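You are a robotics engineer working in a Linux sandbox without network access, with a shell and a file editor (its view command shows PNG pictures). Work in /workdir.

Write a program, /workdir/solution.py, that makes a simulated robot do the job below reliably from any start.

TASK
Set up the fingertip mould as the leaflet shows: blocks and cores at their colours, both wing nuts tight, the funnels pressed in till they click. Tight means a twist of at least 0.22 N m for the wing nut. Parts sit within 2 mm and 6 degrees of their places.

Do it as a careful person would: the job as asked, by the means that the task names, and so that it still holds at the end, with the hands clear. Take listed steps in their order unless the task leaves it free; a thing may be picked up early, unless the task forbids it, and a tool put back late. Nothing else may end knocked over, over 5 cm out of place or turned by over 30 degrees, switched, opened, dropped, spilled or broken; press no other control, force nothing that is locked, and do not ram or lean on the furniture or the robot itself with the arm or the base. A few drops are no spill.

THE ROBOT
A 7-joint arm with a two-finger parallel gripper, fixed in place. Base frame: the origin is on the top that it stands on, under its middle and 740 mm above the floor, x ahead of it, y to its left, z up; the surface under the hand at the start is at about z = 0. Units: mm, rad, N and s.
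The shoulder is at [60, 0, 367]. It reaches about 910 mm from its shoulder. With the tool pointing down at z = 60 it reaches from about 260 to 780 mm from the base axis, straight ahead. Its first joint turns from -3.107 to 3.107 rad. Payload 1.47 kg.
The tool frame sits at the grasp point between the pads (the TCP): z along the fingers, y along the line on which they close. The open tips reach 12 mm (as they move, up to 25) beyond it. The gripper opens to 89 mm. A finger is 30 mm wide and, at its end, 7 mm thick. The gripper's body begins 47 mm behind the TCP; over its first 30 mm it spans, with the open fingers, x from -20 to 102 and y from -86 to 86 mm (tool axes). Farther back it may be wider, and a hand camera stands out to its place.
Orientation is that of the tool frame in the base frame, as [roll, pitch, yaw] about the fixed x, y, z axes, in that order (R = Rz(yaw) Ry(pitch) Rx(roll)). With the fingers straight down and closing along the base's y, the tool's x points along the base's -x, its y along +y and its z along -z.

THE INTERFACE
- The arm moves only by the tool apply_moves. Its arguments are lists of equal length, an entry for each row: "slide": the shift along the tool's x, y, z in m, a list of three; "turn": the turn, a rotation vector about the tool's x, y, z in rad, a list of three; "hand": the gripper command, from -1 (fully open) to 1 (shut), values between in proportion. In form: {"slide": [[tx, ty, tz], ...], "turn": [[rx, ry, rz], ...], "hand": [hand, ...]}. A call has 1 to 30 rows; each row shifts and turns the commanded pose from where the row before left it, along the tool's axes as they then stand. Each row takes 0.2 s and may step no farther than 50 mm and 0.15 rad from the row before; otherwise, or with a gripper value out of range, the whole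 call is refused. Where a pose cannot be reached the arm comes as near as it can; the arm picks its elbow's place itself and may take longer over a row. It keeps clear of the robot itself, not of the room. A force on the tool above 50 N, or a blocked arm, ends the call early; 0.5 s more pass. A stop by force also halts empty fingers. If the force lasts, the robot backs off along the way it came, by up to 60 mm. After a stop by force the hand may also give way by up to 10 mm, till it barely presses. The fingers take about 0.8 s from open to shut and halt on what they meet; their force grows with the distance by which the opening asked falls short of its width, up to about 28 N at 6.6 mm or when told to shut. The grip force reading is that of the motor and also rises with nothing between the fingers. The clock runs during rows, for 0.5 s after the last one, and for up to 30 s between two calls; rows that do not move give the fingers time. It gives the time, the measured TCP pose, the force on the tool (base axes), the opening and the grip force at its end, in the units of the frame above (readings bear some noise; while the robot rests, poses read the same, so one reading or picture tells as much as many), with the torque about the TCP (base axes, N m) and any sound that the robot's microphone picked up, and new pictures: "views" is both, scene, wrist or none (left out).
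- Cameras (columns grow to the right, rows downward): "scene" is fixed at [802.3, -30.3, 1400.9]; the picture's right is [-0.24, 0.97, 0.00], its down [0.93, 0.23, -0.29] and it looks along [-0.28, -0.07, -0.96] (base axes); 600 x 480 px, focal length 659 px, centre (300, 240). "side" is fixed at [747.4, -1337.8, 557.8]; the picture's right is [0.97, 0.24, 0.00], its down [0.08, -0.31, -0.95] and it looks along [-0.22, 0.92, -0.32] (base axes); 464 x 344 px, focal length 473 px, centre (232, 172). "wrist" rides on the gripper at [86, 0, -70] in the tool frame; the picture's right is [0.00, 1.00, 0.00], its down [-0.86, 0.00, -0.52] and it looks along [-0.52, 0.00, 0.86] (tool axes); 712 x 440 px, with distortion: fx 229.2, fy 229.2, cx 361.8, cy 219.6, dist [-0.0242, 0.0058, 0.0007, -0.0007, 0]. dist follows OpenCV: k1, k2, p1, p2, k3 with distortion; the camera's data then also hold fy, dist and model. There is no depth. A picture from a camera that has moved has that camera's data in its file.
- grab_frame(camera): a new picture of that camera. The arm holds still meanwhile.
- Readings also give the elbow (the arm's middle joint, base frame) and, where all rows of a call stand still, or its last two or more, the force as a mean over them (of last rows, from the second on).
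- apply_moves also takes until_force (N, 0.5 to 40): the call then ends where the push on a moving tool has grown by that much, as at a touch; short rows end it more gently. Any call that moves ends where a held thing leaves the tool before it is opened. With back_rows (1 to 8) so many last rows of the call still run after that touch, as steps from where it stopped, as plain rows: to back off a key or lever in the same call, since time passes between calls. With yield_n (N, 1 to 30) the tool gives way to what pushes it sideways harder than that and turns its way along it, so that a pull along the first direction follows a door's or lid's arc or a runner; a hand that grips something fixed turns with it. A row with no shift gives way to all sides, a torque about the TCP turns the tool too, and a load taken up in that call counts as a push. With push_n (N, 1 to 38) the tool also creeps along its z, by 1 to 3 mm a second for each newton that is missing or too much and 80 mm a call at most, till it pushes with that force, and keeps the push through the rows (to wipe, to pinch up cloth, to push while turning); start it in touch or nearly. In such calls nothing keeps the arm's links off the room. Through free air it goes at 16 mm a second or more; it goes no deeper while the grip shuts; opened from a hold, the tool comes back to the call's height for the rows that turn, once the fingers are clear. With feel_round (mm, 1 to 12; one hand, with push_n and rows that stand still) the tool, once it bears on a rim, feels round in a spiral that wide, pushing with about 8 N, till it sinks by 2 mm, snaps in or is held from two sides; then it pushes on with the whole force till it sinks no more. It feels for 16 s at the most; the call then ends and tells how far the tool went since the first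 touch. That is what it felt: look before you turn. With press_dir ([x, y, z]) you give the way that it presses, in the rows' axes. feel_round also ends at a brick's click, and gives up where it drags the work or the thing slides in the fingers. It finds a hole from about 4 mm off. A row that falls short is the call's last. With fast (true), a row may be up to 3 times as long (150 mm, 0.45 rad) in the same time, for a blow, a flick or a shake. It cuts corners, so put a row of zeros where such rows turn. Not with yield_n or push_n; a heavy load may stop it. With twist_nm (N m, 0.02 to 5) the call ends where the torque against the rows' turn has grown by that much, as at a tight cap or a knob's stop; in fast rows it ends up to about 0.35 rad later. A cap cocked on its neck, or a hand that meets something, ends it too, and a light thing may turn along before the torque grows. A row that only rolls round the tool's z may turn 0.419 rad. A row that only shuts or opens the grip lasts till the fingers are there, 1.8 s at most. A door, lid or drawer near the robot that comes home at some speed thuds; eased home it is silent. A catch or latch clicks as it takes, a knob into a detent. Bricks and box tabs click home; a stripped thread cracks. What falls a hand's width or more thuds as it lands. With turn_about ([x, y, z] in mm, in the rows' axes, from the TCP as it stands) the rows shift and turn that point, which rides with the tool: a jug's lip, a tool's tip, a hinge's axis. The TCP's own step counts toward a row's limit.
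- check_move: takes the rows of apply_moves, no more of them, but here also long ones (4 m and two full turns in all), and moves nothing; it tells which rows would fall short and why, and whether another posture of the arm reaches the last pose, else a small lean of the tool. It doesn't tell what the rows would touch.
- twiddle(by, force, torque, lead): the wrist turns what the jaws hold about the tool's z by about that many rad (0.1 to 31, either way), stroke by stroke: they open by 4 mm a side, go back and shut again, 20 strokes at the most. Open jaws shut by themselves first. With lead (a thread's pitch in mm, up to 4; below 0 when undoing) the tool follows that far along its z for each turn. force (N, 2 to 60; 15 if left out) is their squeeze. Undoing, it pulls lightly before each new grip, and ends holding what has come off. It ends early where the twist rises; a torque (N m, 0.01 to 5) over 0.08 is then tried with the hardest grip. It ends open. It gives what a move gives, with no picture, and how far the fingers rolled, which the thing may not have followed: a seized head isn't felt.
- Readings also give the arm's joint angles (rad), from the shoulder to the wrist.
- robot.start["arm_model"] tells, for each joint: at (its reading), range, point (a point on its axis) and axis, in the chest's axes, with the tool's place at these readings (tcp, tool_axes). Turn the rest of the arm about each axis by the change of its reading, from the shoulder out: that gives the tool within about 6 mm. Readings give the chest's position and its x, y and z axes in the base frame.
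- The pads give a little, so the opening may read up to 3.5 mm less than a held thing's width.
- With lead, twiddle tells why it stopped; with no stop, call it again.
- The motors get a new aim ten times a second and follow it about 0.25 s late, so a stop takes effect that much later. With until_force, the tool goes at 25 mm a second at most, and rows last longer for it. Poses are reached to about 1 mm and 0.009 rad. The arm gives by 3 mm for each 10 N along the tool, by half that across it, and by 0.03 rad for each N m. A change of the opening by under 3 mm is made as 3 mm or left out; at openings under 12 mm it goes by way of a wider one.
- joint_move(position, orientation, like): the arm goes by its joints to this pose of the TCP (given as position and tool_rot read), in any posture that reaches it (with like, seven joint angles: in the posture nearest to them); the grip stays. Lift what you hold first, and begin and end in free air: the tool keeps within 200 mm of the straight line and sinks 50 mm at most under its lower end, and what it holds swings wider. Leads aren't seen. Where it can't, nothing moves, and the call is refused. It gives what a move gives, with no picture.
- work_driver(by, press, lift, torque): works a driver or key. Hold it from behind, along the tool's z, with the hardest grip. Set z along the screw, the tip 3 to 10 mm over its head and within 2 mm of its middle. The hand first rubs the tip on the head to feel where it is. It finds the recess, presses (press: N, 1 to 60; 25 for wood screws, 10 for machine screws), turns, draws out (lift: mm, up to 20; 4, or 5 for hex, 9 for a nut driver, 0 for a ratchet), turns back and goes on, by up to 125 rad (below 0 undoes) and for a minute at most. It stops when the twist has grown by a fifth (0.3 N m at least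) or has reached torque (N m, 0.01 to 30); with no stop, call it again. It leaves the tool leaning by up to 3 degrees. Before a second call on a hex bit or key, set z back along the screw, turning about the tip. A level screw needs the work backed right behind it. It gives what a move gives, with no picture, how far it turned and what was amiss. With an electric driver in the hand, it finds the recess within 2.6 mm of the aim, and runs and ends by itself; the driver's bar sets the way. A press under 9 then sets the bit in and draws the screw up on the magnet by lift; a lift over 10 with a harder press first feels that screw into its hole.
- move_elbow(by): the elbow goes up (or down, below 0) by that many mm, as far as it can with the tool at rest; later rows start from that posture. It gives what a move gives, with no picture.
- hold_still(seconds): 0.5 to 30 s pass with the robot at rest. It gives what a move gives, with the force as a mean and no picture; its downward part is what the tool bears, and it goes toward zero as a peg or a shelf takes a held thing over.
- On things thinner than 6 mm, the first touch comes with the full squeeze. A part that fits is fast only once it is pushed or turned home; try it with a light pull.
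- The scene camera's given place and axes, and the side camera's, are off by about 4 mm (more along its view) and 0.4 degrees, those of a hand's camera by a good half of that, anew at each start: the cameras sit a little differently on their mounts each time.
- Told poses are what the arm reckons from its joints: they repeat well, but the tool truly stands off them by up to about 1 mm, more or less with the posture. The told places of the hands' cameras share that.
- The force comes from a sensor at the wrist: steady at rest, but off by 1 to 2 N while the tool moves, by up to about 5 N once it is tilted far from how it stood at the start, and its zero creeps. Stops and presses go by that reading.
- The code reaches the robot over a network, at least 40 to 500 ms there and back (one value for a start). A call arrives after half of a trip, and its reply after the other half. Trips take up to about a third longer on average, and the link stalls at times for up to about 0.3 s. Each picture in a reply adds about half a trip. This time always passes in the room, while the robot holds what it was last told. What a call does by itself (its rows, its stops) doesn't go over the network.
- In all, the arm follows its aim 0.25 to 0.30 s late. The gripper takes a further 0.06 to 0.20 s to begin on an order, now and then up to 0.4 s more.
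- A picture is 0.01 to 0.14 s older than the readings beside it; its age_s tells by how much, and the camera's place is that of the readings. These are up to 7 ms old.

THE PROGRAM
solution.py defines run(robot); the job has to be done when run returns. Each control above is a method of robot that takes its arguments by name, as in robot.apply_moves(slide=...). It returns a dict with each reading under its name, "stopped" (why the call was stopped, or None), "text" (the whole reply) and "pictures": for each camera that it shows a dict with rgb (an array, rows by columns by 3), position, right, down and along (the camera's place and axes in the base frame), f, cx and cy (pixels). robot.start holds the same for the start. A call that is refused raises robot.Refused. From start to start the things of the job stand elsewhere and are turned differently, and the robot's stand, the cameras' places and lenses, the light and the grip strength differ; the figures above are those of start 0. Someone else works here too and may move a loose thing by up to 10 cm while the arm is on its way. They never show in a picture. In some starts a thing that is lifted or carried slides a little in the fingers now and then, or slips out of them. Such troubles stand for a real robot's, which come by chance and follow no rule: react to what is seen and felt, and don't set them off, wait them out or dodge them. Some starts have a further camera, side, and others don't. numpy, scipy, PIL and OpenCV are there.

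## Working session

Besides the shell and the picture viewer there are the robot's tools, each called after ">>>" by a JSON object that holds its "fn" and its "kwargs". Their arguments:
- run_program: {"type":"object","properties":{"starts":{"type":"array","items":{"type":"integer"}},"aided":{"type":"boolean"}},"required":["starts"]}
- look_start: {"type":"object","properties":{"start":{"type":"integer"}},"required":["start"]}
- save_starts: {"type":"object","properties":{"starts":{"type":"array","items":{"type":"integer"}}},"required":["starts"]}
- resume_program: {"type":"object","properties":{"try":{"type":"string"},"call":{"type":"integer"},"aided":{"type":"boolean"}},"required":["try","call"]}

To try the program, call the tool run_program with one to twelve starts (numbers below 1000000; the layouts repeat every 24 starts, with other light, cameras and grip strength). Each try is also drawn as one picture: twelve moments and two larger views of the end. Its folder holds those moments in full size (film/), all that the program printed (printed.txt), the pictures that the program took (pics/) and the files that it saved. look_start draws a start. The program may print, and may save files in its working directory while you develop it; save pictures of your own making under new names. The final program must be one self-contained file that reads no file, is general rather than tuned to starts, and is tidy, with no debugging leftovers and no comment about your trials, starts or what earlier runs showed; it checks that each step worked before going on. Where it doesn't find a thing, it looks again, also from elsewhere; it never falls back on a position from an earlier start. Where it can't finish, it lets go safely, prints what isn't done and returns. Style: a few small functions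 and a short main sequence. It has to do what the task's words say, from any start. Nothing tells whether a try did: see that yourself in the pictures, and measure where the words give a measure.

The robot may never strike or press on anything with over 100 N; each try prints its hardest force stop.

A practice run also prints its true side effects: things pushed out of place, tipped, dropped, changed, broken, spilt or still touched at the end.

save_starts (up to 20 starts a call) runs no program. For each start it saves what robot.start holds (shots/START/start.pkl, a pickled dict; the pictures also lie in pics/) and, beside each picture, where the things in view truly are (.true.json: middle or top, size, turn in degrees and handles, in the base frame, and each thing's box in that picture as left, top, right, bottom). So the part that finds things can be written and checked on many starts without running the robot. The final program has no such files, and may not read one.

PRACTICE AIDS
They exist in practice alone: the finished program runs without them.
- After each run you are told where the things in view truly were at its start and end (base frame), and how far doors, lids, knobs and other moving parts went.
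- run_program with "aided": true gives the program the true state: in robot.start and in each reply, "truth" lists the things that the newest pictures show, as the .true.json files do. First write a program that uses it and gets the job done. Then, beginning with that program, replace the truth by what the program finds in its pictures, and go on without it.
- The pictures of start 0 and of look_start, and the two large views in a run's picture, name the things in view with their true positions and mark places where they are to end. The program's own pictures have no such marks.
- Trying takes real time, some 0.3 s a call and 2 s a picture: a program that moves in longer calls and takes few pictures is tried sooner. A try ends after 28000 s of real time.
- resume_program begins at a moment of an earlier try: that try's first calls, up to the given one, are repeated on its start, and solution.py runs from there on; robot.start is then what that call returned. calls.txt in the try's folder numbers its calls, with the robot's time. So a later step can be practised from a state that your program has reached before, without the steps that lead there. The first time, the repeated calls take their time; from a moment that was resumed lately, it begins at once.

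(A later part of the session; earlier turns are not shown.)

```bash
cd /workdir/dev; cat src/5_arm.py src/6_bench.py
```

```text
# --------------------------------------------------------------------------------------- arm

class Arm:
    """The robot's controls, the pose that it is told to hold (aim), and what its last reply told."""

    def __init__(self, robot):
        self.robot, self.kinematics = robot, Kinematics(robot.start)
        self.load_width, self.snaps = None, 0
        self.read(robot.start)
        self.aim, self.hand = self.pose, -1.0
        self.mount = inverse(self.pose) @ camera_pose(robot.start["pictures"]["wrist"])

    def read(self, reply):
        self.reply, self.width = reply, reply["grip_width"]
        self.snaps += any(sound in str(reply.get("heard")) for sound in ("snap", "click"))
        self.joints, self.force = np.array(reply["joint angles"]), np.array(reply.get("mean force", reply["force"]))
        self.pose = shift(*reply["position"])
        self.pose[:3, :3] = Rotation.from_euler("xyz", reply["tool_rot"]).as_matrix()
        if self.load_width and (self.width < self.load_width - 4.5 or "left the tool" in reply["text"]):
            self.aim, self.load_width = self.pose, None
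            raise Trouble("the part slipped out of the fingers")
        return reply["stopped"]

    def send(self, slides, turns, **options):
        """Run rows, evened out to the steps that the robot keeps; tell why it stopped short, if it did."""
        slides, turns = (np.diff(np.cumsum(rows, 0).round(digits), axis=0, prepend=0) for rows, digits in ((slides, 1), (turns, 3)))
        return self.read(self.robot.apply_moves(slide=(slides / 1000).tolist(), turn=turns.tolist(),
                                                hand=[self.hand] * len(slides), **options))

    def move(self, target, step=30.0, angle=0.12, **options):
        """Go straight to a pose."""
        start, twist = self.aim, offset(self.aim, target)
        count = int(max(norm(twist[:3]) / step, norm(twist[3:]) / angle)) + 1
        rows = [twist.reshape(2, 3) @ nudge(start, twist * k / count)[:3, :3] / count for k in range(count)]
        self.aim = target
        for i in range(0, count, 30):
            if self.send(*np.stack(rows[i:i + 30], 1), **options):
                weights = twist * [1, 1, 1, 2500, 2500, 2500]
                self.aim = nudge(start, twist * (offset(start, self.pose) @ weights) / (twist @ weights + 1e-9))
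                break
        if "now the measured one" in self.reply["text"] or norm(offset(self.aim, self.pose) * [1, 1, 1, 100, 100, 100]) > 8:
            self.aim = self.pose
        return self.reply["stopped"]

    def roll(self, angle, step, torque):
        """Turn the hand about its own axis, but no farther than till it meets that torque."""
        count = int(abs(angle) / step) + 1
        stopped = self.send(np.zeros((count, 3)), [Z * angle / count] * count, twist_nm=torque)
        self.aim = self.pose if stopped else self.aim @ turn(Z * angle)
        return stopped

    def stay(self, rows=1, **options):
        stopped = self.send(np.zeros((rows, 3)), np.zeros((rows, 3)), **options)
        if stopped:
            self.aim = self.pose
        return stopped

    def open_to(self, width):
        self.hand, self.load_width = float(np.clip(1 - 2 * width / FULL_WIDTH, -1, 1)), None
        self.stay()

    def hop(self, joints):
        """Go by the joints to this posture; tell whether the robot would."""
        tool = self.kinematics.forward(joints)[2]
        angles = Rotation.from_matrix(tool[:3, :3]).as_euler("xyz")
        try:
            stopped = self.read(self.robot.joint_move(position=tool[:3, 3].tolist(), orientation=angles.tolist(),
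                                                      like=joints.tolist()))
        except self.robot.Refused:
            return False
        self.aim = self.pose if stopped else tool
        if stopped:
            raise Trouble(f"the arm was stopped on its way ({stopped})")
        return True

    def swing(self, joints, splits=3):
        """Turn the joints evenly to this posture, in hops over which the tool goes nearly straight."""
        places = self.kinematics.forward(np.linspace(self.joints, joints, 9))[2][:, :3, 3]
        if (norm(places - np.linspace(places[0], places[-1], 9)).max() > 130
                or places[:, 2].min() < min(places[[0, -1], 2]) - 30):
            return self.swing((self.joints + joints) / 2, splits) and self.swing(joints, splits)
        if self.hop(joints):
            return True
        if splits == 0:
            self.kinematics.refused.append(joints)
            return False
        return self.swing((self.joints + joints) / 2, splits - 1) and self.swing(joints, splits - 1)

    def travel(self, joints, space):
        """Go to this posture on a free way; tell whether the arm got there."""
        route = space.route(self.joints, joints, self.width)
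        return route is not None and all(self.swing(via) for via in route)

    def look(self):
        """A picture from the hand's camera."""
        self.stay(views="wrist")
        boxes = hand_boxes(self.width)[:-2]
        hand = Thing("hand", Shape([box(*(limits + [[-1], [1]]).T) for limits in boxes], spacing=99), self.pose)
        return View(self.reply["pictures"]["wrist"], self.pose, self.mount, [hand])

    def overview(self):
        """A picture from the fixed camera above the table."""
        picture = self.robot.grab_frame(camera="scene")["pictures"]["scene"]
        return View(picture, np.eye(4), camera_pose(picture))
# ------------------------------------------------------------------------------------- bench

def mould_guesses(view, count=4, cell=4.0):
    """Likely poses of the mould: where it and its two racks show grey against the table."""
    xs, ys = np.arange(-200, 1100, cell), np.arange(-950, 750, cell)
    spots = np.stack(np.meshgrid(xs, ys, [15.0]), -1)[:, :, 0]
    pixels = view.project(spots).astype(np.float32)
    plan = cv2.remap(view.masks["grey"] - view.masks["table"], pixels, None, cv2.INTER_LINEAR)
    half, guesses = int(400 / cell), []
    for yaw in np.arange(0, 360, 3) * DEG:
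        template = np.zeros((2 * half + 1,) * 2, np.float32)
        for grow, value in ((28, -1), (0, 1)):
            for length, width, x, y, weight in ((280, 90, 0, 0, 0.6), (180, 26, -285, 20, 1.3), (160, 26, 275, 20, 1.3)):
                corners = carry(turn(Z * yaw), oblong(length + grow, width + grow, 0, x, y))[:, :2] / cell + half
                cv2.fillConvexPoly(template, np.round(corners * 16).astype(np.int32), value * (weight if value > 0 else 1), shift=4)
        _, score, _, (i, j) = cv2.minMaxLoc(cv2.filter2D(plan, -1, template, borderType=cv2.BORDER_CONSTANT))
        guesses.append((score, shift(xs[i], ys[j]) @ turn(Z * yaw)))
    best = []
    for _, pose in sorted(guesses, key=lambda guess: -guess[0]):
        if all(norm(offset(pose, other) * [1, 1, 1, 0, 0, 200]) > 60 for other in best):
            best.append(pose)
    return best[:count]


class Bench:
    """What stands where, and the looking that finds it out."""

    def __init__(self, arm):
        self.arm = arm
        self.mould, self.board = Thing("mould", MOULD), Thing("leaflet", BOARD)
        self.frame = [Thing("stand", shape, np.eye(4), "any") for shape in (STAND, PEDESTAL, COLUMN, POLE)]
        self.fixtures, self.easel, self.labels = [], [], []
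        self.blocks = [new_part(BLOCK_KINDS[colour], colour) for colour in COLOURS]
        self.cores = [new_part(CORE_KIND, colour) for colour in COLOURS]
        self.plate, self.bar = new_part(PLATE_KIND, "grey"), new_part(BAR_KIND, "black")
        self.nuts = [new_part(NUT_KIND, "yellow") for _ in STUDS]
        self.funnels = [new_part(FUNNEL_KIND, "cream") for _ in STATIONS]
        self.parts = [self.plate, self.bar, *self.blocks, *self.cores, *self.nuts, *self.funnels]

    def set_mould(self, pose):
        """Place the mould, and with it the racks and rests of its work station and the parts' homes on them."""
        self.mould.pose = pose
        self.fixtures = [self.mould] + [Thing(name, shape, pose @ shift(x, y)) for name, shape, x, y in (
            ("core rack", CORE_RACK, -285, 20), ("funnel rack", FUNNEL_RACK, 275, 20),
            ("plate rests", PLATE_RESTS, -200, 115), ("bar rests", BAR_RESTS, 200, 115), ("bolts", MOULD_BOLTS, 0, 0))]
        for parts, rack, xs, z in zip((self.cores, self.funnels, [self.plate], [self.bar]), self.fixtures[1:],
                                      ((-62, 0, 62), (-58, 0, 58), (0,), (0,)), (4, 7, 12, 12)):
            for part in parts:
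                part.homes = [rack.pose @ shift(x, 0, z) for x in xs]
        leaflets = [pose @ shift(x, 252) for x in (-90, 90)] if self.board.pose is None else [self.board.pose]
        self.easel = [Thing("leaflet", shape, at, "any") for at in leaflets for shape in (EASEL, BEHIND_EASEL)]

    def things(self, *but):
        return [thing for thing in self.frame + self.fixtures + self.labels + self.easel + self.parts
                if thing.pose is not None and thing not in but]

    def space(self, *but, load=None):
        return Space(self.arm.kinematics, self.things(*but), load)

    def peer(self, target, distance, earlier=(), lean=0.0, part=None):
        """Take a picture of a place, or of the part there, from about that far and from another side than the earlier views."""
        arm, space, options = self.arm, self.space(), []
        aim = CAMERA + distance * np.array([-np.sin(14 * DEG), 0, np.cos(14 * DEG)])
        around, screens = target + ring(25, 5, corners=8), self.frame + self.easel
        if part:
            around, screens = part.cloud[::len(part.cloud) // 24], self.things(part)
        for yaw, tilt in product(np.arange(0, 360, 30) * DEG, np.array([-25, 0, 20, 40]) * DEG):
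            tool = shift(*target) @ turn(Z * yaw) @ turn(Y * (PI + tilt)) @ shift(*-aim)
            postures, eye = arm.kinematics.postures(tool), carry(tool, CAMERA)
            if len(postures) and tool[2, 3] > 55:
                costs = arm.kinematics.strain(postures) + 0.25 * norm(postures - arm.joints)
                same_side = sum(max(0, 0.2 + unit(eye - target)[:2] @ unit(view.eye - target)[:2] * 2
                                    + tool[:3, 1] @ view.pose[:3, 0] / 2) for view in earlier)
                hidden = np.any([thing.hides(around, eye) for thing in screens], 0).mean()
                options.append((costs.min() + 3 * same_side + 3 * abs(tilt - lean) + 15 * hidden, postures[costs.argmin()]))
        for _, joints in sorted(options, key=lambda option: option[0]):
            if space.room(joints, FULL_WIDTH) > 25 and arm.travel(joints, space):
                return arm.look()
        raise Trouble("there is no way to look at the table")

    def find_mould(self):
        """Find the mould from above, confirm it with the hand's camera, and calibrate that camera on it."""
        arm = self.arm
        for aside in (0.0, 0.9, -1.8, 0.9):
            if aside:
                arm.swing(arm.joints + aside * np.eye(7)[0])
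            for guess in mould_guesses(arm.overview(), 2):
                self.set_mould(guess)
                views = [self.peer(self.mould.middle * [1, 1, 0], 340)]
                self.mould.pose = mould_guesses(views[0], 1)[0]
                if fit(self.mould, views, [8, 8, 4, 0.005, 0.005, 0.04]) > 0.4:
                    self.set_mould(self.mould.pose)
                    return views
        raise Trouble("the mould was not found")

    def calibrate(self, views):
        """Fit the mould's pose and the hand camera's true place on its mount to these views."""
        self.mould.pose = shift(*self.mould.pose[:2, 3]) @ turn(Z * heading(self.mould.pose[:3, 0]))
        for reaches in ((18, 8, 4, 3), (2, 1.5, 1.5)):
            fit(self.mould, views, [5, 5, 0, 0, 0, 0.02], reaches=reaches,
                camera_spread=np.array([3, 3, 4, 0.005, 0.005, 0.005]))
        self.set_mould(self.mould.pose)

    def survey(self, views):
        """Look at the mould from near, and at both ends of the work station from two sides."""
        for x, lean in ((-70, 20), (70, -25), (70, 20), (-70, -25)):
            views.append(self.peer(carry(self.mould.pose, X * x), 240, views[-2:], lean * DEG))
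        self.calibrate(views)
        for x in (-300, 300):
            views.append(self.peer(carry(self.mould.pose, [x, -40, 0]), 340))
            views.append(self.peer(carry(self.mould.pose, [x, -40, 0]), 340, views[-1:]))
        self.calibrate(views)
        return views

    def read_labels(self, views):
        """Which colour each station of the mould has."""
        self.labels = []
        for x in STATIONS:
            spots = carry(self.mould.pose, box(x + np.array([-9, 0, 9]), [-39.5], [8]))
            votes = {colour: sum(sample(view.masks[colour], view.project(spots)[None])[0] @ view.sees(spots, [self.mould])
                                 for view in views) for colour in COLOURS}
            self.labels.append(Thing("label", LABEL, self.mould.pose @ shift(x), max(votes, key=votes.get)))
        if len({label.colour for label in self.labels}) < len(COLOURS):
            raise Trouble("the colours on the mould could not be read")

    def find_leaflet(self, views):
        boards = [Thing("leaflet", BOARD, self.mould.pose @ shift(x, 267), "grey") for x in range(-96, 97, 12)]
        shares = [fit(board, views, [8, 10, 1, 0.001, 0.001, 0.05], self.frame, (10, 6, 4, 3, 2)) for board in boards]
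        if max(shares) > 0.68:
            self.board = boards[np.argmax(shares)]
            self.set_mould(self.mould.pose)

    def take_stock(self, views, parts):
        """Find in the views those of the parts whose places are not known."""
        spots = carry(self.mould.pose, level_grid((0, 0), 620, 380, 4))
        for part in parts:
            if part.pose is None:
                part.pose = locate(part, views, self.things(), spots)

    def confirm(self, part, views, spread=(5, 5, 1.5, 0.02, 0.02, 0.08)):
        """Refine a part's pose from the views if they show it about there; tell whether they do."""
        there = part.at(part.pose)
        if views and fit(there, views, spread, self.things(part)) > 0.45:
            part.pose = there.pose
            return True
        return False

    def look_over(self, place, distance, part=None):
        """Pictures of a place from two sides and from above."""
        views = [self.peer(place, distance, (), -25 * DEG, part)]
        views += [self.peer(place, distance, views, -25 * DEG, part)]
        return views + [self.peer(place, distance, (), 20 * DEG, part)]

    def look_at(self, part):
        return self.look_over(np.append(part.middle[:2], np.clip(part.middle[2] - 25, 0, 50)), 170 + part.shape.radius, part)

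    def search(self, *parts):
        """Look all over the table till these parts are found."""
        for x, y in ((0, -60), (300, -120), (-300, -120), (-300, 90), (0, 90), (300, 90), (500, 0), (-500, 0), (0, -250)):
            if all(part.pose is not None for part in parts):
                return
            place = carry(self.mould.pose, [x, y, 0])
            views = self.look_over(place, 300)
            self.take_stock(views, parts)
            for part in parts:
                if part.pose is None:
                    part.pose = locate(part, views, self.things(), level_grid(place, 200, 200, 4), anyhow=True)

    def inspect(self, part):
        """Find out from near how a part and its neighbours lie."""
        for _ in range(4):
            self.search(part)
            if part.pose is None:
                raise Trouble("it was not found")
            place, views = part.middle, self.look_at(part)
            spots = level_grid(place, 200, 200, 4)
            part.pose = locate(part, views, self.things(part), spots, anyhow=True)
            if part.pose is not None and norm((part.middle - place)[:2]) < 45:
                break
        else:
            raise Trouble("it could not be made out")
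        for other in self.neighbours(part, 110):
            if not self.confirm(other, views, (1.5, 1.5, 0.5, 0.02, 0.02, 0.04)):
                found = locate(other, views, self.things(other), spots)
                other.pose = other.pose if found is None else found

    def neighbours(self, part, distance):
        """The loose parts within that distance of a part, the nearest first."""
        gaps = {other: cKDTree(part.cloud).query(other.cloud)[0].min()
                for other in self.parts if other is not part and not other.placed and other.pose is not None}
        return sorted((other for other in gaps if gaps[other] < distance), key=gaps.get)
```

```bash
cd /workdir/dev; cat src/1_geometry.py src/2_shapes.py
```

```text
"""Set up the fingertip mould: blocks, core plate, cores, keeper bar, wing nuts, funnels.

Lengths are in mm, angles in rad, poses are 4 x 4 matrices. The mould's frame has its origin on
the table under the middle pocket, x along the pockets and y towards the leaflet.
"""
from dataclasses import dataclass, replace
from itertools import product

import cv2
import numpy as np
from scipy.spatial import ConvexHull, cKDTree
from scipy.spatial.transform import Rotation

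PI = np.pi
DEG = PI / 180
X, Y, Z = np.eye(3)


class Trouble(Exception):
    """A step did not work out."""


# ---------------------------------------------------------------------------------- geometry

def shift(x=0.0, y=0.0, z=0.0):
    pose = np.eye(4)
    pose[:3, 3] = x, y, z
    return pose


def turn(rotvec):
    pose = np.eye(4)
    pose[:3, :3] = cv2.Rodrigues(np.asarray(rotvec, float))[0]
    return pose


def inverse(pose):
    return np.linalg.inv(pose)


def carry(pose, points):
    return np.asarray(points, float) @ pose[:3, :3].T + pose[:3, 3]


def nudge(pose, twist):
    """The pose shifted and turned about its own origin, in the base's axes."""
    moved = turn(twist[3:]) @ pose
    moved[:3, 3] = pose[:3, 3] + twist[:3]
    return moved


def offset(start, end):
    """The twist that nudges start to end."""
    rotvec = Rotation.from_matrix(end[:3, :3] @ start[:3, :3].T).as_rotvec()
    return np.concatenate([end[:3, 3] - start[:3, 3], rotvec])


def norm(vectors):
    return np.linalg.norm(vectors, axis=-1)


def unit(vectors):
    return vectors / (norm(vectors)[..., None] + 1e-12)


def wrap(angle):
    return (angle + PI) % (2 * PI) - PI


def heading(vector):
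    return np.arctan2(vector[1], vector[0])


def box(xs, ys, zs):
    return np.array(list(product(xs, ys, zs)), float)


def ring(radius, z, x=0.0, y=0.0, corners=20):
    angles = np.arange(corners) * 2 * PI / corners
    return np.column_stack([x + radius * np.cos(angles), y + radius * np.sin(angles), np.full(corners, z)])


def lathe(profile, x=0.0, y=0.0, corners=20):
    return np.vstack([ring(radius, z, x, y, corners) for radius, z in profile])


def oblong(length, width, z, x=0.0, y=0.0, radius=0.0):
    """The outline of a level rectangle with rounded corners, anticlockwise."""
    arc = np.linspace(0, PI / 2, 4) if radius else [0]
    return np.array([[x + sx * (length / 2 - radius) + radius * np.cos(a + k * PI / 2),
                      y + sy * (width / 2 - radius) + radius * np.sin(a + k * PI / 2), z]
                     for k, (sx, sy) in enumerate([(1, 1), (-1, 1), (-1, -1), (1, -1)]) for a in arc])


def slab(length, width, zs, x=0.0, y=0.0, radius=0.0):
    return np.vstack([oblong(length, width, z, x, y, radius) for z in zs])


class Shape:
    """A body made of convex solids, with the rims of its holes as further edges, and maybe a dark mouth on top."""

    def __init__(self, solids, rims=(), spacing=3.0, mouth=None):
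        self.solids, self.mouth = solids, mouth
        self.corners = np.vstack(solids)
        self.middle = (self.corners.min(0) + self.corners.max(0)) / 2
        self.boxes = np.array([[solid.min(0), solid.max(0)] for solid in solids])
        self.radius = norm(self.corners - self.middle).max()
        self.planes, edges, normals, cloud = [], [], [], []
        for solid in solids:
            hull = ConvexHull(solid)
            self.planes.append(np.unique(hull.equations.round(5), axis=0))
            for face, (triangle, neighbours) in enumerate(zip(hull.simplices, hull.neighbors)):
                cloud.append(self.fill(solid[triangle], spacing))
                for k, other in enumerate(neighbours):
                    pair = hull.equations[[face, other], :3]
                    if other > face and pair[0] @ pair[1] < 0.9999:
                        edges.append(solid[np.delete(triangle, k)])
                        normals.append(pair)
        for rim in rims:
            normal = unit(np.cross(rim[1] - rim[0], rim[2] - rim[1]))
            edges.extend(np.stack([rim, np.roll(rim, -1, 0)], 1))
            normals.extend([[normal, normal]] * len(rim))
        self.edges, self.normals = np.array(edges), np.array(normals)
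        cloud = np.vstack([self.corners] + cloud)
        self.cloud = cloud[np.unique(np.round(cloud / spacing), axis=0, return_index=True)[1]]

    @staticmethod
    def fill(triangle, spacing):
        """Points spread over a triangle."""
        count = int(norm(triangle - np.roll(triangle, 1, 0)).max() / spacing) + 1
        a, b = (index / count for index in np.triu_indices(count + 1))
        return np.column_stack([a, b - a, 1 - b]) @ triangle

    def hides(self, points, eye):
        """Which of the points this body hides from the eye (all in its own frame)."""
        hidden = np.zeros(len(points), bool)
        near = norm(np.cross(unit(points - eye), self.middle - eye)) < self.radius
        for planes in self.planes if near.any() else ():
            height = points[near] @ planes[:, :3].T + planes[:, 3] + 0.15
            slope = (eye - points[near]) @ planes[:, :3].T + 1e-9
            crossing = -height / slope
            hidden[near] |= np.where(slope < 0, crossing, 0).max(1) < np.where(slope > 0, crossing, 1).min(1)
        return hidden
# ------------------------------------------------------------------------------------ things

COLOURS = ("red", "yellow", "blue")
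STATIONS = (-60.0, 0.0, 60.0)
STUDS = (-108.0, 108.0)
STUD_Y, FUNNEL_Y, STUD_TOP = -7.0, 14.0, 88.0
NUT_ROLLS = (-17.5 * DEG, 17.5 * DEG)
WING = [(6.5, 3), (15.6, 7.2), (19.6, 15.8), (18.7, 20), (16.3, 21.8), (11, 21.3), (6.5, 11.5)]

MOULD = Shape([slab(279.4, 89.4, (0, 8)), slab(184, 68, (8, 24))]
              + [lathe([(3.9, 8), (3.9, STUD_TOP - 1), (3, STUD_TOP)], x, STUD_Y, 12) for x in STUDS],
              [oblong(45.2, 51, 24, x) for x in STATIONS])
LABEL = Shape([box((-21, 21), (-46, -33), (7, 23))], spacing=50)
BLOCKS = [Shape([slab(43.9, 49.9, (1.3, 36), radius=1)], [oblong(width, 39.3, 36, radius=5)]) for width in (19.3, 23.3, 27.3)]
PLATE = Shape([slab(244, 54, (0, 8), radius=6)],
              [ring(4.3, 8, x, STUD_Y) for x in STUDS] + [ring(4.85, 8, x, FUNNEL_Y) for x in STATIONS]
              + [oblong(14.5, 8.4, 8, x, STUD_Y) for x in STATIONS])
CORE = Shape([slab(29.6, 17.5, (30.3, 41.7)), slab(12.8, 6.9, (0.3, 30.3))])
BAR = Shape([slab(239.4, 17.8, (0, 10), radius=3)], [ring(4.3, 10, x) for x in STUDS])
NUT = Shape([lathe([(8.3, 0), (8.3, 11)])]
            + [np.array([[side * x, y, z] for x, z in WING for y in (-1.5, 1.5)]) for side in (-1, 1)], spacing=3)
FUNNEL = Shape([lathe([(4.8, 0), (4.8, 7)]), lathe([(8, 7), (8, 32)]), lathe([(8, 32), (13.5, 41), (13.5, 57)])],
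               mouth=ring(12, 57))


def bolts(radius, zs, xs, ys=(0,)):
    return [lathe([(radius, z) for z in zs], x, y, 8) for x, y in product(xs, ys)]


MOULD_BOLTS = Shape(bolts(4.3, (8, 12), (-131, 131), (-36, 36)))
CORE_RACK = Shape([slab(170, 26, (3, 26)), slab(194, 26, (0, 3))] + bolts(3.3, (3, 6), (-91, 91)),
                  [oblong(16, 10, 26, x) for x in (-62, 0, 62)])
FUNNEL_RACK = Shape([slab(150, 26, (3, 14)), slab(174, 26, (0, 3))] + bolts(3.3, (3, 6), (-81, 81)),
                    [ring(6, 14, x) for x in (-58, 0, 58)])
PLATE_RESTS, BAR_RESTS = (Shape([slab(10, width, (0, 12), x) for x in (-75, 75)] + [slab(140, 16, (0, 3))]
                                + bolts(3.3, (3, 6), (-30, 30))) for width in (50, 30))
BOARD = Shape([np.array([[x, y, z] for x in (-210, 210) for y, z in ((-97, 5), (-96, 4), (52, 264), (53, 263))])])
EASEL = Shape([np.array([[x, y, z] for x in (-212, 212) for y, z in ((-100, 0), (50, 268), (100, 268), (100, 0))])], spacing=10)
BEHIND_EASEL = Shape([box((-280, 280), (100, 420), (0, 268))], spacing=30)
STAND = Shape([box((-137, 137), (-132, 212), (68, 101))], spacing=8)
PEDESTAL = Shape([lathe([(118, 0), (118, 68)])], spacing=10)
COLUMN = Shape([lathe([(60, 100), (60, 400)], 60)], spacing=20)
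POLE = Shape([lathe([(35, 100), (35, 1000)], -100, 170, 8)], spacing=25)


def resting(shape, *attitudes, roll=0.0):
    """Poses of a shape on the table; an attitude is a tilt about x and y, a range of headings and a height."""
    poses = []
    for tilt_x, tilt_y, headings, height in attitudes:
        pose = turn([tilt_x * DEG, tilt_y * DEG, 0]) @ turn(Z * roll) @ shift(*-shape.middle)
        pose = shift(z=height - carry(pose, shape.corners)[:, 2].min()) @ pose
        poses += [turn(Z * yaw * DEG) @ pose for yaw in range(0, headings, 3 if shape.radius > 100 else 10)]
    return poses


@dataclass
class Pinch:
    """A way to hold a part: the closing direction, the width, and the patch that the pads should cover.

    A pinch that grazes needs all of its patch, for which the fingertips may brush the table.
    """
    axis: np.ndarray
    up: np.ndarray
    width: float
    patch: np.ndarray
    enough: float
    cost: float
    grazes: bool


def pinch(axis, width, across, heights, enough, middle=0.0, cost=0.0, grazes=False):
    up = Y if axis[2] else Z
    patch = [a * np.cross(axis, up) + h * up + middle * axis for a in np.linspace(*across, 9) for h in np.linspace(*heights, 9)]
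    return Pinch(axis, up, width, np.array(patch), enough, cost, grazes)


@dataclass
class Kind:
    """What parts of one sort share.

    turns is the number of headings in which such a part looks the same, rests are the poses in which it
    lies on the table, stages the tilts (each with a cost) in which it is best put down for a regrasp and
    those of second choice, and drops the heights above its seat at which it may be let go.
    """
    name: str
    shape: Shape
    turns: int
    rests: list
    pinches: list
    stages: list
    drops: tuple = (0,)


BLOCK_KINDS = {colour: Kind(
    "block", shape, 2, resting(shape, (0, 0, 180, 1.3), (90, 0, 360, 0), (0, 90, 360, 0), (180, 0, 180, 0)),
    [pinch(Y, 50, (-21, 21), (2, 36), 0.3), pinch(X, 44, (-24, 24), (2, 36), 0.28), pinch(Z, 36, (-20, 20), (-23, 23), 0.3, 18)],
    [{(0, 0): 0}, {(90, 0): 0, (0, 90): 0}], (0, 6)) for colour, shape in zip(COLOURS, BLOCKS)}
PLATE_KIND = Kind(
    "core plate", PLATE, 1, resting(PLATE, (0, 0, 360, 12), (0, 0, 360, 0)),
    [pinch(Y, 54, (x - 30, x + 30), (0, 8), 0.45, cost=abs(x) / 12) for x in (0, -25, 25)], [{(0, 0): 0}])
BAR_KIND = Kind(
    "keeper bar", BAR, 2, resting(BAR, (0, 0, 180, 12), (0, 0, 180, 0), (90, 0, 180, 0)),
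    [pinch(Y, 18, (x - 30, x + 30), (0, 10), 0.3, cost=abs(x) / 12) for x in (0, -25, 25)], [{(0, 0): 0}])
CORE_KIND = Kind(
    "core", CORE, 2, resting(CORE, (0, 0, 180, 0.3), (180, 0, 180, 0), (80, 0, 360, 0), (0, 75, 360, 0)),
    [pinch(Y, 18, (-15, 15), (30, 42), 0.5), pinch(X, 30, (-9, 9), (30, 42), 0.6),
     pinch(X, 13, (-3.5, 3.5), (2, 28), 0.6, cost=1), pinch(Y, 7, (-6.5, 6.5), (2, 28), 0.6, cost=1)],
    [{(80, 0): 0, (0, 75): 0}], (21,))
NUT_KIND = Kind(
    "wing nut", NUT, 2, resting(NUT, (0, 0, 180, 0), (90, 0, 360, 0), (118, 0, 360, 0), (180, 0, 180, 0))
    + [pose for roll in NUT_ROLLS for pose in resting(NUT, (90, 0, 360, 0), roll=roll)],
    [pinch(X, 39.2, (-1.5, 1.5), (14, 19), 1.0), pinch(Z, 21.8, (-6, 6), (-1.5, 1.5), 0.9, 10.9, cost=2),
     pinch(X, 39.2, (-1, 1), (15.5, 16.5), 0.6, cost=1.5, grazes=True)]
    + [pinch(carry(turn(Z * roll), X), 38.3, (-4.6, 4.6), (16, 17), 0.6, cost=1.5, grazes=True) for roll in NUT_ROLLS],
    [{(0, 0): 0, (15, 0): 0.4, (25, 0): 1.2, (32, 0): 2}, {(90, 0): 0}])
FUNNEL_KIND = Kind(
    "funnel", FUNNEL, 12, resting(FUNNEL, (60, 0, 360, 0), (81, 0, 360, 0), (102, 0, 360, 0), (0, 0, 1, 0), (180, 0, 1, 0)),
    [pinch(axis, 27, (-1, 1), (41, 57), 0.9) for axis in ring(1, 0, corners=24)[:12]]
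    + [pinch(axis, 16, (-1, 1), (8, 23), 0.8, cost=1) for axis in ring(1, 0, corners=24)[[0, 1, -1]]]
    + [pinch(Z, 57, (-2, 2), (0, 4), 0.8, 28.5, cost=2)], [{(81, 0): 0}])


@dataclass(eq=False)
class Thing:
    name: str
    shape: Shape
    pose: np.ndarray = None
    colour: str = None
    kind: Kind = None
    homes: tuple = ()
    tried: tuple = ()
    placed: bool = False

    @property
    def middle(self):
        return carry(self.pose, self.shape.middle)

    @property
    def cloud(self):
        return carry(self.pose, self.shape.cloud)

    def at(self, pose):
        return replace(self, pose=pose)

    def hides(self, points, eye):
        local = inverse(self.pose)
        return self.shape.hides(carry(local, points), carry(local, eye))


def new_part(kind, colour):
    return Thing(f"{colour} {kind.name}" if kind.name in ("block", "core") else kind.name, kind.shape, None, colour, kind)
```

```bash
cd /workdir/dev; cat src/7_planning.py; cat trace.py e6.py off.py lg.sh
```

```text
# ---------------------------------------------------------------------------------- planning

SIDESTEPS, DEPTHS = np.arange(-12, 12.1, 2), np.arange(-12, 27, 0.5)
APPROACH, MOST_LEAN = 60.0, 64 * DEG


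@dataclass(eq=False)
class Goal:
    """Where a part is to be let go, how far above that it first meets its seat, and whether a loose hold will do."""
    pose: np.ndarray
    depth: float = 9.0
    cost: float = 0.0
    rough: bool = False


@dataclass
class Seat:
    """A part's place on a support, how far above it the part begins to engage, and whether any heading will do."""
    support: Thing
    place: np.ndarray
    depth: float
    round: bool = False

    def goals(self, part):
        return [Goal(shift(z=drop) @ pose, self.depth - drop, 0.2 * (drop - part.kind.drops[0])) for drop in part.kind.drops
                for pose in around(self.support.pose @ self.place, 12 if self.round else part.kind.turns)]

    def nearest(self, part):
        """The part's right pose that is most like its present one."""
        poses = around(self.support.pose @ self.place, 180 if self.round else part.kind.turns)
        return max(poses, key=lambda pose: np.sum(pose[:3, :3] * part.pose[:3, :3]))

    def holds(self, part):
        right = part.at(self.nearest(part))
        return norm(part.middle - right.middle) < 1.8 and norm(offset(part.pose, right.pose)[3:]) < min(5 * DEG, 3 / part.shape.radius)


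@dataclass
class Plan:
    """One way to take a part to a goal; grasp is the tool's pose in the part's frame."""
    cost: float
    grasp: np.ndarray
    width: float
    opening: float
    release: float
    goal: Goal


def grips(part):
    """Frames in the part from which fingers may close on it: on a pinch's patch, leaning about its axis."""
    for pinch, side, angle in product(part.kind.pinches, (1, -1), np.arange(0, 360, 7.5) * DEG):
        frame = shift(*pinch.patch.mean(0))
        frame[:3, :3] = np.column_stack([np.cross(side * pinch.axis, -pinch.up), side * pinch.axis, -pinch.up])
        yield pinch, frame @ turn(Y * angle)


def lean_cost(tool):
    """Upright is best for the hand; leaning, it does best with the camera on top and the fingers level."""
    lean = np.arccos(np.clip(-tool[2, 2], -1, 1))
    if lean > MOST_LEAN or abs(tool[2, 1]) > 0.55:
        return np.inf
    return 0.3 * lean + 0.8 * lean ** 2 + 0.6 * min(0, tool[2, 0]) ** 2 + 4 * tool[2, 1] ** 2


def repeat_cost(tool, tried):
    """What has been tried at the same spot has failed, or the part would not be there any more."""
    return 2 * sum(norm(tool[:3, 3] - other[:3, 3]) < 40 and np.sum(tool[:3, :3] * other[:3, :3]) > 2.9 for other in tried)


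def hold_costs(pinch, frame):
    """How poorly the pads cover the patch, for each sidestep and depth of the fingers."""
    x, _, z = carry(inverse(frame), pinch.patch).T

    def cover(edge):
        across, along = ((15 - abs(x - SIDESTEPS[:, None])) / edge).clip(0, 1), ((DEPTHS[:, None] - z) / edge).clip(0, 1)
        return (across[:, None] * along).min(2) if pinch.grazes else across @ along.T / len(x)

    firm, centred = np.minimum(cover(4.5) / pinch.enough, 1), np.minimum(cover(11) / pinch.enough, 1.3)
    return np.where(firm > 0.3, 6 * (1 - firm) + 1.3 - centred + 0.002 * SIDESTEPS[:, None] ** 2 + 0.005 * DEPTHS, np.inf)


def swept_boxes(width, opening, inner_margin=1.3):
    """The room that the hand needs as it closes, with safety margins, measured from its fingertips."""
    boxes = hand_boxes(opening)
    boxes[:8, 1, 2] += fingertip(width) - fingertip(opening)
    boxes += np.array([1.3, 1.3, 2, 2, 3, 3, 4, 4, 6, 6, 6])[:, None, None] * [[-1], [1]] - Z * fingertip(width)
    boxes[0:6:2, 0, 1], boxes[1:6:2, 1, 1] = width / 2 - inner_margin, inner_margin - width / 2
    return boxes


def free_depths(points, frame, boxes, floor=None):
    """For each sidestep and depth, whether the boxes can come in along the frame's z without meeting a point or the floor."""
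    local, limit = carry(inverse(frame), points), np.full(len(SIDESTEPS), np.inf)
    if floor is not None:
        limit = (Space.heights(frame, boxes).min() + SIDESTEPS * frame[2, 0] - floor) / -frame[2, 2]
    for low, high in boxes:
        x, _, z = local[((local > low + [SIDESTEPS[0], 0, -APPROACH]) & (local < high + [SIDESTEPS[-1], 0, DEPTHS[-1]])).all(1)].T
        x = x - SIDESTEPS[:, None]
        limit = np.minimum(limit, np.where((x > low[0]) & (x < high[0]), z - high[2], np.inf).min(1, initial=np.inf))
    return DEPTHS <= limit[:, None]


def opening_costs(space, frame, width, margins, floor=0.3):
    """For each sidestep and depth, the cost of the widest of these finger margins that is free, and that opening."""
    points = space.near(frame[:3, 3], 270)
    costs, openings = np.full((2, len(SIDESTEPS), len(DEPTHS)), np.inf)
    for margin, cost in margins:
        free = free_depths(points, frame, swept_boxes(width, width + 2 * margin), floor) & (cost < costs)
        costs[free], openings[free] = cost, width + 2 * margin
    return costs, openings


def pick_path(tool):
    return [tool, tool @ shift(z=-APPROACH)]


def place_path(tool, depth):
    return [tool, tool @ shift(z=-APPROACH), shift(z=depth + 16) @ tool]


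def plan_transfer(part, goals, space):
    """The best way to take the part to one of the goals without a regrasp, or None."""
    takes = [(lean_cost(part.pose @ frame) + pinch.cost + repeat_cost(part.pose @ frame, part.tried), pinch, frame)
             for pinch, frame in grips(part)]
    options = [(cost + lean_cost(goal.pose @ frame) + goal.cost, index, pinch, frame, goal)
               for index, (cost, pinch, frame) in enumerate(takes) if cost < np.inf
               for goal in goals if goal.rough or not pinch.grazes]
    picks, best, least = {}, None, 16.0
    for cost, index, pinch, frame, goal in sorted(options, key=lambda option: option[0]):
        if cost > least:
            break
        if index not in picks:
            costs, openings = opening_costs(space, part.pose @ frame, pinch.width, ((8, 0), (5, 0.4), (2.5, 1.5)),
                                            -2.0 if pinch.grazes else 0.3)
            costs[~free_depths(part.shape.cloud, frame, swept_boxes(pinch.width, pinch.width + 16, -0.5))] = np.inf
            costs += hold_costs(pinch, frame)
            strain = space.posture(pick_path(part.pose @ frame @ shift(z=-12)))[0] if costs.min() < np.inf else np.inf
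            picks[index] = costs, openings, strain
        costs, openings, strain = picks[index]
        if cost + costs.min() + strain > least:
            continue
        if cost + costs.min() + strain + space.posture([goal.pose @ frame @ shift(z=-12)])[0] > least:
            continue
        release_costs, releases = opening_costs(space, goal.pose @ frame, pinch.width, ((5, 0), (2.5, 0.6)))
        costs = costs + release_costs
        i, j = np.unravel_index(costs.argmin(), costs.shape)
        grasp = frame @ shift(SIDESTEPS[i], 0, DEPTHS[j] - fingertip(pinch.width))
        cost += costs[i, j]
        if cost + strain < least + 1:
            cost += space.posture(pick_path(part.pose @ grasp))[0] + space.posture(place_path(goal.pose @ grasp, goal.depth))[0]
            if cost < least:
                best, least = Plan(cost, grasp, pinch.width, openings[i, j], releases[i, j], goal), cost
    return best


def around(pose, count):
    """The pose in so many headings about its own z."""
    return [pose @ turn(Z * 2 * PI * k / count) for k in range(count)]


def crowding(part, spots, space):
    """How poor these spots of the table are for taking a part from, and how much room it would have there."""
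    spots = spots * [1, 1, 0]
    room = cKDTree(space.points[space.points[:, 2] < 150] * [1, 1, 0]).query(spots)[0] - part.shape.radius
    reach = norm(spots - space.kinematics.shoulder * [1, 1, 0])
    return np.maximum(0, 1 - room / 90) ** 2 * 5 + ((reach - 430) / 130) ** 2, room


def staging_goals(part, stages, space, mould):
    """Poses on open spots of the table from which the part is easier to take: upright, or with its top to the robot."""
    spots = carry(mould.pose, box(np.arange(-400, 401, 20), np.arange(-250, -79, 20), [0])) * [1, 1, 0]
    costs, room = crowding(part, spots, space)
    costs = np.where(room > 15, costs + norm(spots - part.middle) / 900, np.inf)
    goals = []
    for _ in range(2):
        spot = spots[costs.argmin()]
        inward = unit((space.kinematics.shoulder - spot) * [1, 1, 0])
        for (tilt, cost), yaw, drop in product(stages.items(), np.arange(0, 360, 30) * DEG, (0, 5)):
            pose = shift(*spot) @ turn(Z * yaw) @ shift(z=drop) @ resting(part.shape, (*tilt, 1, 0))[0]
            cost += costs.min() + 0.25 * drop + (1 - pose[:3, 2] @ inward if max(tilt) > 45 else 0)
            goals += [Goal(same, cost=cost, rough=True) for same in around(pose, min(2, part.kind.turns))]
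        costs[norm(spots - spot) < 150] = np.inf
    return [goal for goal in goals if goal.cost < np.inf]


def plan_drag(part, space):
    """For a part that cannot be gripped: the path on which the shut fingertips draw it into the open, or None."""
    cloud = part.cloud
    top = cloud[np.argmax(cloud[:, 2] - 0.05 * norm(cloud - part.middle))]
    ways = [way for way in ring(35, 0, corners=16)
            if min(space.tree.query(cloud + share * way)[0].min() for share in (0.15, 0.3, 0.6, 1)) > min(3, space.tree.query(cloud)[0].min())]
    tips, options = box((-15, 15), (-7, 7), [fingertip(0)]), []
    for way in sorted(ways, key=lambda way: crowding(part, top + way, space)[0])[:3]:
        for yaw, lean, roll in product(np.arange(0, 360, 30) * DEG, np.array([0, 15, 30, 45, 55]) * DEG, (0, PI / 2, PI, -PI / 2)):
            tool = turn(Z * yaw) @ turn(Y * (PI + lean)) @ turn(Z * roll)
            corners = carry(tool, tips)
            tool = shift(*top - corners[corners[:, 2] < corners[:, 2].min() + 1].mean(0)) @ tool
            path = [shift(*way + 10 * Z) @ tool @ shift(z=-APPROACH), shift(*way) @ tool, tool, shift(z=10) @ tool @ shift(z=-APPROACH)]
            if all(space.hand_room(pose, 0) > 4 for pose in path):
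                options.append((lean + space.posture(path)[0] + crowding(part, top + way, space)[0], path))
    cost, path = min(options, key=lambda option: option[0], default=(np.inf, None))
    return path if cost < np.inf else None


def way_out(space, tool, width):
    """Poses that lift the hand and its load: straight up or, from under something, with a step to the side."""
    def cost(path):
        steps = np.vstack([np.linspace(a, b, 4)[1:] for a, b in zip([np.zeros(3)] + path, path)])
        squeeze = sum(max(0, min(6, step[2] / 3) - space.hand_room(shift(*step) @ tool, width)) for step in steps)
        return squeeze + norm(path[1] - path[0]) / 10 + (100 if len(space.kinematics.postures(shift(*path[-1]) @ tool)) == 0 else 0)

    sides = [np.zeros(3)] + [side for length in (20, 40, 65) for side in ring(length, 0, corners=8)]
    paths = [[Z * up, Z * up + side, Z * 45 + side] for side in sides for up in (24, 12, 3)]
    best = paths[0] if cost(paths[0]) < 2 else min(paths, key=cost)
    return [shift(*step) @ tool for step in (best if best[1][:2].any() else best[2:])]
import pickle as _pk, time as _time
_LOG=open('calls.log','w')
def note(*a): print('  #',*a,file=_LOG,flush=True)
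class Trace:
    "dev only: logs every call"
    def __init__(s, robot):
        s.r=robot; s.start=robot.start; s.Refused=robot.Refused; s.n=0; s.q=robot.start['joint angles']; Trace.last=s; s.pk=open('replies.pkl','wb'); _pk.dump(('start',{},robot.start),s.pk)
    def __getattr__(s,name):
        f=getattr(s.r,name)
        def call(**kw):
            s.n+=1; short={k:v for k,v in kw.items() if k not in('slide','turn','hand','position','orientation','like','camera','views')}
            if 'slide' in kw:
                short.update(n=len(kw['slide']),d=(np.sum(kw['slide'],0)*1000).round(1).tolist(),h=round(kw['hand'][-1],2))
                t=np.sum(kw['turn'],0).round(3)
                if abs(t).max()>.004: short['t']=t.tolist()
            short=' '.join(f'{k}={np.round(v,2).tolist()}' for k,v in short.items()).replace(', ',',')
            try: r=f(**kw)
            except Exception as e:
                print(s.n,name,short,'REFUSED',e,np.round(kw.get('like',0),2),'from',s.q,file=_LOG,flush=True); raise
            skip=('clock','position','tool_rot','force:','wrist_torque','grip_width','grasp_force','joint angles','elbow','chest','joints allow','taken')
            extra=[l for l in r['text'].split('\n') if not l.startswith(skip)]
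            print(s.n,name[:5],short,'->',*[str(r[k]).replace(' ','') for k in('position','force','wrist_torque','grip_width') if k in r],extra if extra else '',file=_LOG,flush=True)
            _pk.dump((name,kw,r),s.pk); s.pk.flush(); Trace.last=s; s.q=r.get('joint angles',s.q)
            return r
        return call
np.set_printoptions(precision=2,suppress=True,linewidth=170)
_fit=fit; _FITS=open('fits.pkl','wb'); _QUIET=[0]
def fit(thing,views,spread,others=(),reaches=(8,4,3,2,1.5),frame=None,**kw):
    p0=thing.pose; m0=thing.middle; q=_fit(thing,views,spread,others,reaches,frame,**kw)
    if not _QUIET[0] and thing.name!='leaflet':
        R=np.eye(3) if frame is None else frame[:3,:3]
        note('fit',thing.name,round(q,2),(thing.middle-m0)@R,offset(p0,thing.pose)[3:]@R/DEG)
        _pk.dump((Trace.last.n,thing.name,p0,thing.pose,q),_FITS); _FITS.flush()
    return q
_locate=locate
def locate(part,*a,**k):
    _QUIET[0]=1; r=_locate(part,*a,**k); _QUIET[0]=0
    note('locate',part.name,None if r is None else (part.at(r).middle,round(np.degrees(np.arccos(np.clip(r[2,2],-1,1)))))); return r
_plan=plan_transfer
def plan_transfer(part,goals,*a,**k):
    t=_time.time(); p=_plan(part,goals,*a,**k); ang=lambda t: round(np.degrees(np.arccos(min(1,-t[2,2])))*(1 if t[2,0]>0 else -1))
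    note('plan',part.name,len(goals),p and f'cost {p.cost:.1f} w{p.width} open{p.opening} rel{p.release} lean {ang(part.pose@p.grasp)},{ang(p.goal.pose@p.grasp)} tcp{p.grasp[:3,3]}',f'{_time.time()-t:.1f}s'); return p
def dump(b,name='state.pkl'):
    _pk.dump(dict(mould=b.mould.pose,board=b.board.pose,fix=b.arm.mount,parts=[(p.pose,p.placed) for p in b.parts],labels=[l.colour for l in b.labels],call=Trace.last.n,hand=b.arm.hand),open(name,'wb'))
def load(b,path):
    c=_pk.load(open(path,'rb')); b.board.pose=c['board']; b.set_mould(c['mould']); b.arm.mount[:]=c['fix']; b.arm.hand=c['hand']
    b.labels=[Thing('label',LABEL,b.mould.pose@shift(x),k) for x,k in zip(STATIONS,c['labels'])]
    for p,(q,pl) in zip(b.parts,c['parts']): p.pose,p.placed=q,pl
_run=run; _persist=Job.persist; _T0=_time.time(); _K=[0]
def persist(self,step,part,*a):
    _K[0]+=1; dump(self.bench,f's{_K[0]}.pkl'); note('=====',_K[0],step.__name__,part.name); n0=Trace.last.n
    _persist(self,step,part,*a)
    if self.attempt: note('attempts',self.attempt+1)
Job.persist=persist
_init=Trouble.__init__
def _tr(self,msg): note('TROUBLE',msg); _init(self,msg)
Trouble.__init__=_tr
def run(robot):
    _run(Trace(robot)); print('calls',Trace.last.n,'time',round(_time.time()-_T0),'cpu',round(_time.process_time()))
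"offline helpers"
import pickle, glob, numpy as np, cv2, sys
sys.path.insert(0,'/workdir/dev')
from sol import *
import vis, truth
np.set_printoptions(precision=3,suppress=True,linewidth=160)
def rdir(run): return sorted(glob.glob(f'/workdir/runs/{run}*'),key=len)[0]
def replies(run):
    f=open(rdir(run)+'/replies.pkl','rb'); out=[]
    while True:
        try: out.append(pickle.load(f))
        except EOFError: break
    for l in open(f.name.replace('replies.pkl','calls.log')):
        if 'REFUSED' in l: out.insert(int(l.split()[0]),('refused',{},{}))
    return out
def pose_of(r):
    p=shift(*r['position']); p[:3,:3]=Rotation.from_euler('xyz',r['tool_rot']).as_matrix(); return p
def hand_thing(pose,width):
    boxes = hand_boxes(width)[:-2]
    return Thing("hand", Shape([box(*(limits + [[-1], [1]]).T) for limits in boxes], spacing=99), pose)
def wviews(run,fix=None):
    V=[]; last=None; R=replies(run)
    if fix is None: fix=inverse(pose_of(R[0][2]))@camera_pose(R[0][2]['pictures']['wrist'])
    for i,(n,kw,r) in enumerate(R):
        if 'position' in r: last=r
        if n!='start' and 'wrist' in r.get('pictures',{}):
            v=View(r['pictures']['wrist'],pose_of(last),fix,[hand_thing(pose_of(last),last['grip_width'])]); v.call=i; v.tool=pose_of(last); v.truth=r.get('truth'); v.width=last['grip_width']; V.append(v)
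    return V
def draw(view,things,z=2,crop=None,others=None,gain=1.0):
    im=cv2.resize(np.clip(view.rgb*gain,0,255).astype(np.uint8),None,fx=z,fy=z,interpolation=cv2.INTER_CUBIC)
    for t in things:
        if t.pose is None: continue
        _,px,_,c=outline(view,t,[o for o in (things if others is None else others) if o is not t and o.pose is not None])
        for p in px: cv2.circle(im,(int(round((p[0]+.5)*z*16-8)),int(round((p[1]+.5)*z*16-8))),10 if z>2 else 6,(255,0,255),-1,shift=4)
    if crop is not None:
        c=view.project(np.array(crop[0],float)); h=crop[1]
        im=cv2.getRectSubPix(im,(int(2*h*z),int(2*h*z)),(float(c[0]*z),float(c[1]*z)))
    return im
def survey(s):
    c=pickle.load(open('/workdir/dev/cals.pkl','rb'))[s]; V=wviews(c['run'],c['fix']); b=Bench(None); b.set_mould(c['mould']); return b,V
def maskim(v):
    im=np.full(v.rgb.shape,110,np.uint8)
    for k,c in dict(table=(150,130,90),grey=(0,160,120),white=(255,255,255),black=(0,0,0),red=(255,0,0),yellow=(255,255,0),blue=(0,0,255)).items():
        if k in v.masks: im[v.masks[k]>0]=c
    return im
def closeups(run):
    c=pickle.load(open(rdir(run)+'/cal.pkl','rb')); V=wviews(run,c['fix']); b=Bench(None); b.set_mould(c['mould'])
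    for p,q in zip(b.parts,c['parts']): p.pose=q
    return b,{i:[V[k] for k in ks] for i,ks in c['idx'].items()}
def zoom(view,things,P,half=45,z=4,gain=1.0):
    c=np.round(view.project(np.array(P,float)))-half
    im=cv2.warpAffine(np.clip(view.rgb*gain,0,255).astype(np.uint8),np.array([[1/z,0,c[0]],[0,1/z,c[1]]]),(2*half*z,2*half*z),flags=cv2.INTER_CUBIC|cv2.WARP_INVERSE_MAP)
    for t in things:
        for p in (outline(view,t,[o for o in things if o is not t])[1]-c)*z: cv2.circle(im,(int(p[0]*16),int(p[1]*16)),12,(0,255,0) if t.colour=='red' else (255,0,255),-1,cv2.LINE_AA,shift=4)
    return im
def fits(run):
    f=open(rdir(run)+'/fits.pkl','rb'); out=[]
    while True:
        try: out.append(pickle.load(f))
        except EOFError: return out
def state(run,name): return pickle.load(open(rdir(run)+f'/{name}.pkl','rb'))

def bench_at(run,k):
    c=state(run,f's{k}'); b=Bench(None); b.board.pose=c['board']; b.set_mould(c['mould'])
    b.labels=[Thing('label',LABEL,b.mould.pose@shift(x),k) for x,k in zip(STATIONS,c['labels'])]
    for p,(q,pl) in zip(b.parts,c['parts']): p.pose,p.placed=q,pl
    return b,c
def inspections(run):
    "step number, part name, last call before, logged middle"
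    import re
    k=0; last=0; out=[]
    for l in open(rdir(run)+'/calls.log'):
        if '=====' in l: k=int(l.split()[2]); name=' '.join(l.split()[4:])
        elif l[0].isdigit(): last=int(l.split()[0])
        elif k and 'locate '+name in l and (not out or out[-1][2]!=last):
            m=re.search(r'\[(.*)\]',l); out.append((k,name,last,m and np.array(eval(m.group(1)))))
    return out

class Lazy(View):
    "view whose masks are made on demand"
    def __init__(self,picture,carrier,mount,width):
        self.pic,self.carrier,self.mount,self.width=picture,carrier,mount,width
        self.focal = np.array([picture["f"], picture.get("fy", picture["f"])]); self.centre = np.array([picture["cx"], picture["cy"]]) - 0.5
        self.distortion = np.asarray(picture.get("dist", np.zeros(5)), float); self.size=np.array(picture['rgb'].shape[1::-1]); self.hand=[]
    def full(self):
        v=View(self.pic,self.carrier,self.mount,[hand_thing(self.carrier,self.width)]); v.call,v.truth,v.tool,v.width=self.call,self.truth,self.carrier,self.width; return v
def lviews(run,fix):
    V=[]
    for i,(n,kw,r) in enumerate(replies(run)):
        if n!='start' and 'wrist' in r.get('pictures',{}):
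            v=Lazy(r['pictures']['wrist'],pose_of(r),fix,r['grip_width']); v.call=i; v.truth=r.get('truth'); V.append(v)
    return V
#!/bin/bash
# lg.sh run : condensed call log
cat $(ls -d /workdir/runs/$1* | head -1)/calls.log | sed 's/the commanded pose.*//; s/d=.0.0,0.0,0.0. //; s/.mean force[^]]*\].//; s/stopped in row/stop/; s/the force on the tool changed by as much as was asked//; s/the torque grew by the amount asked//; s/apply //; s/\.0,/,/g; s/\.0\]/]/g; s/array//' | sed "s/'stops so far[^']*',\? \?//" | cut -c1-190
```

```bash
cd /workdir/dev; ./lg.sh 041_start13 > /tmp/l13; grep -n "=====" /tmp/l13 | tail -4; n=$(grep -n "=====" /tmp/l13 | tail -1 | cut -d: -f1); sed -n "$n,$((n+75))p" /tmp/l13 | cut -c1-150 | grep -v "joint \|n=1 h=" 
```

```text
677:  # ===== 16 press funnel
693:  # ===== 17 put funnel
747:  # ===== 18 press funnel
761:  # ===== 19 put funnel
  # ===== 19 put funnel
  # locate funnel (([265.18, 116.08,  35.5 ]), 0)
  # plan funnel 12 cost 0.8 w27 open43.0 rel37.0 lean -15,-15 tcp[ 1.29  0.75 54.58] 11.7s
  # fit funnel 0.62 [ 0.01 -0.28  0.29] [-0.14  0.09  0.1 ]
579 n=1 d=[-0.1,0.2,20] h=0.03 -> [275.3,121.4,100.1] [0.2,0.5,0.1] [-0.06,0.02,0] 42.4 
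580 until_force=6 n=6 d=[0,0,40] h=0.03 -> [266.8,116.7,61.9] [0.4,0.4,0.3] [-0.03,0.04,-0.01] 42.4 
  # fit load 0.79 [ 0.12 -0.16 -0.24] [ 0.06 -0.24 -0.04]
  # fit load 0.8 [ 0.18 -0.17 -0.32] [ 0.1  -0.27 -0.11]
583 until_force=20 n=5 d=[-11.6,0,-43.5] h=1.0 -> [266.3,116.3,106.9] [0,0.6,-0.1] [-0.07,0.02,0] 26.5 
  # fit load 0.65 [ 0.03 -0.03  0.06] [ 0. -0. -0.]
  # fit load 0.68 [-1.32 -0.04  2.13] [ 0.04  1.6  -0.04]
  # fit core plate 0.77 [-0.33 -0.8   0.01] [ 0.   -0.03 -0.03]
588 n=1 d=[1.3,0.3,8] h=1.0 -> [421.7,-31.2,114.5] [0,0.5,0.2] [-0.05,0.01,-0.01] 26.5 
589 until_force=10.0 n=1 d=[1.3,0,4.8] h=1.0 -> [422.1,-31.2,109.7] [-0.2,0.6,0.4] [-0.05,-0.04,0] 26.5 
590 until_force=6.0 n=7 d=[2.4,0,8.9] h=1.0 -> [422.1,-31.2,101.1] [0,0.5,0.8] [-0.05,0.01,0] 26.5 
592 n=5 d=[0,0,-60] h=0.17 -> [433.1,-20.2,159] [-0.2,0.7,0.2] [-0.08,-0.03,0.01] 37.2 
  # fit funnel 0.5 [-0.2  -0.41  0.49] [-0.16  0.13 -0.05]
  # fit funnel 0.5 [-0.21 -0.19  0.9 ] [0.28 0.11 0.01]
  # locate funnel None
  # locate funnel None
  # locate funnel None
  # locate funnel None
  # locate funnel None
  # locate funnel None
  # locate funnel None
```

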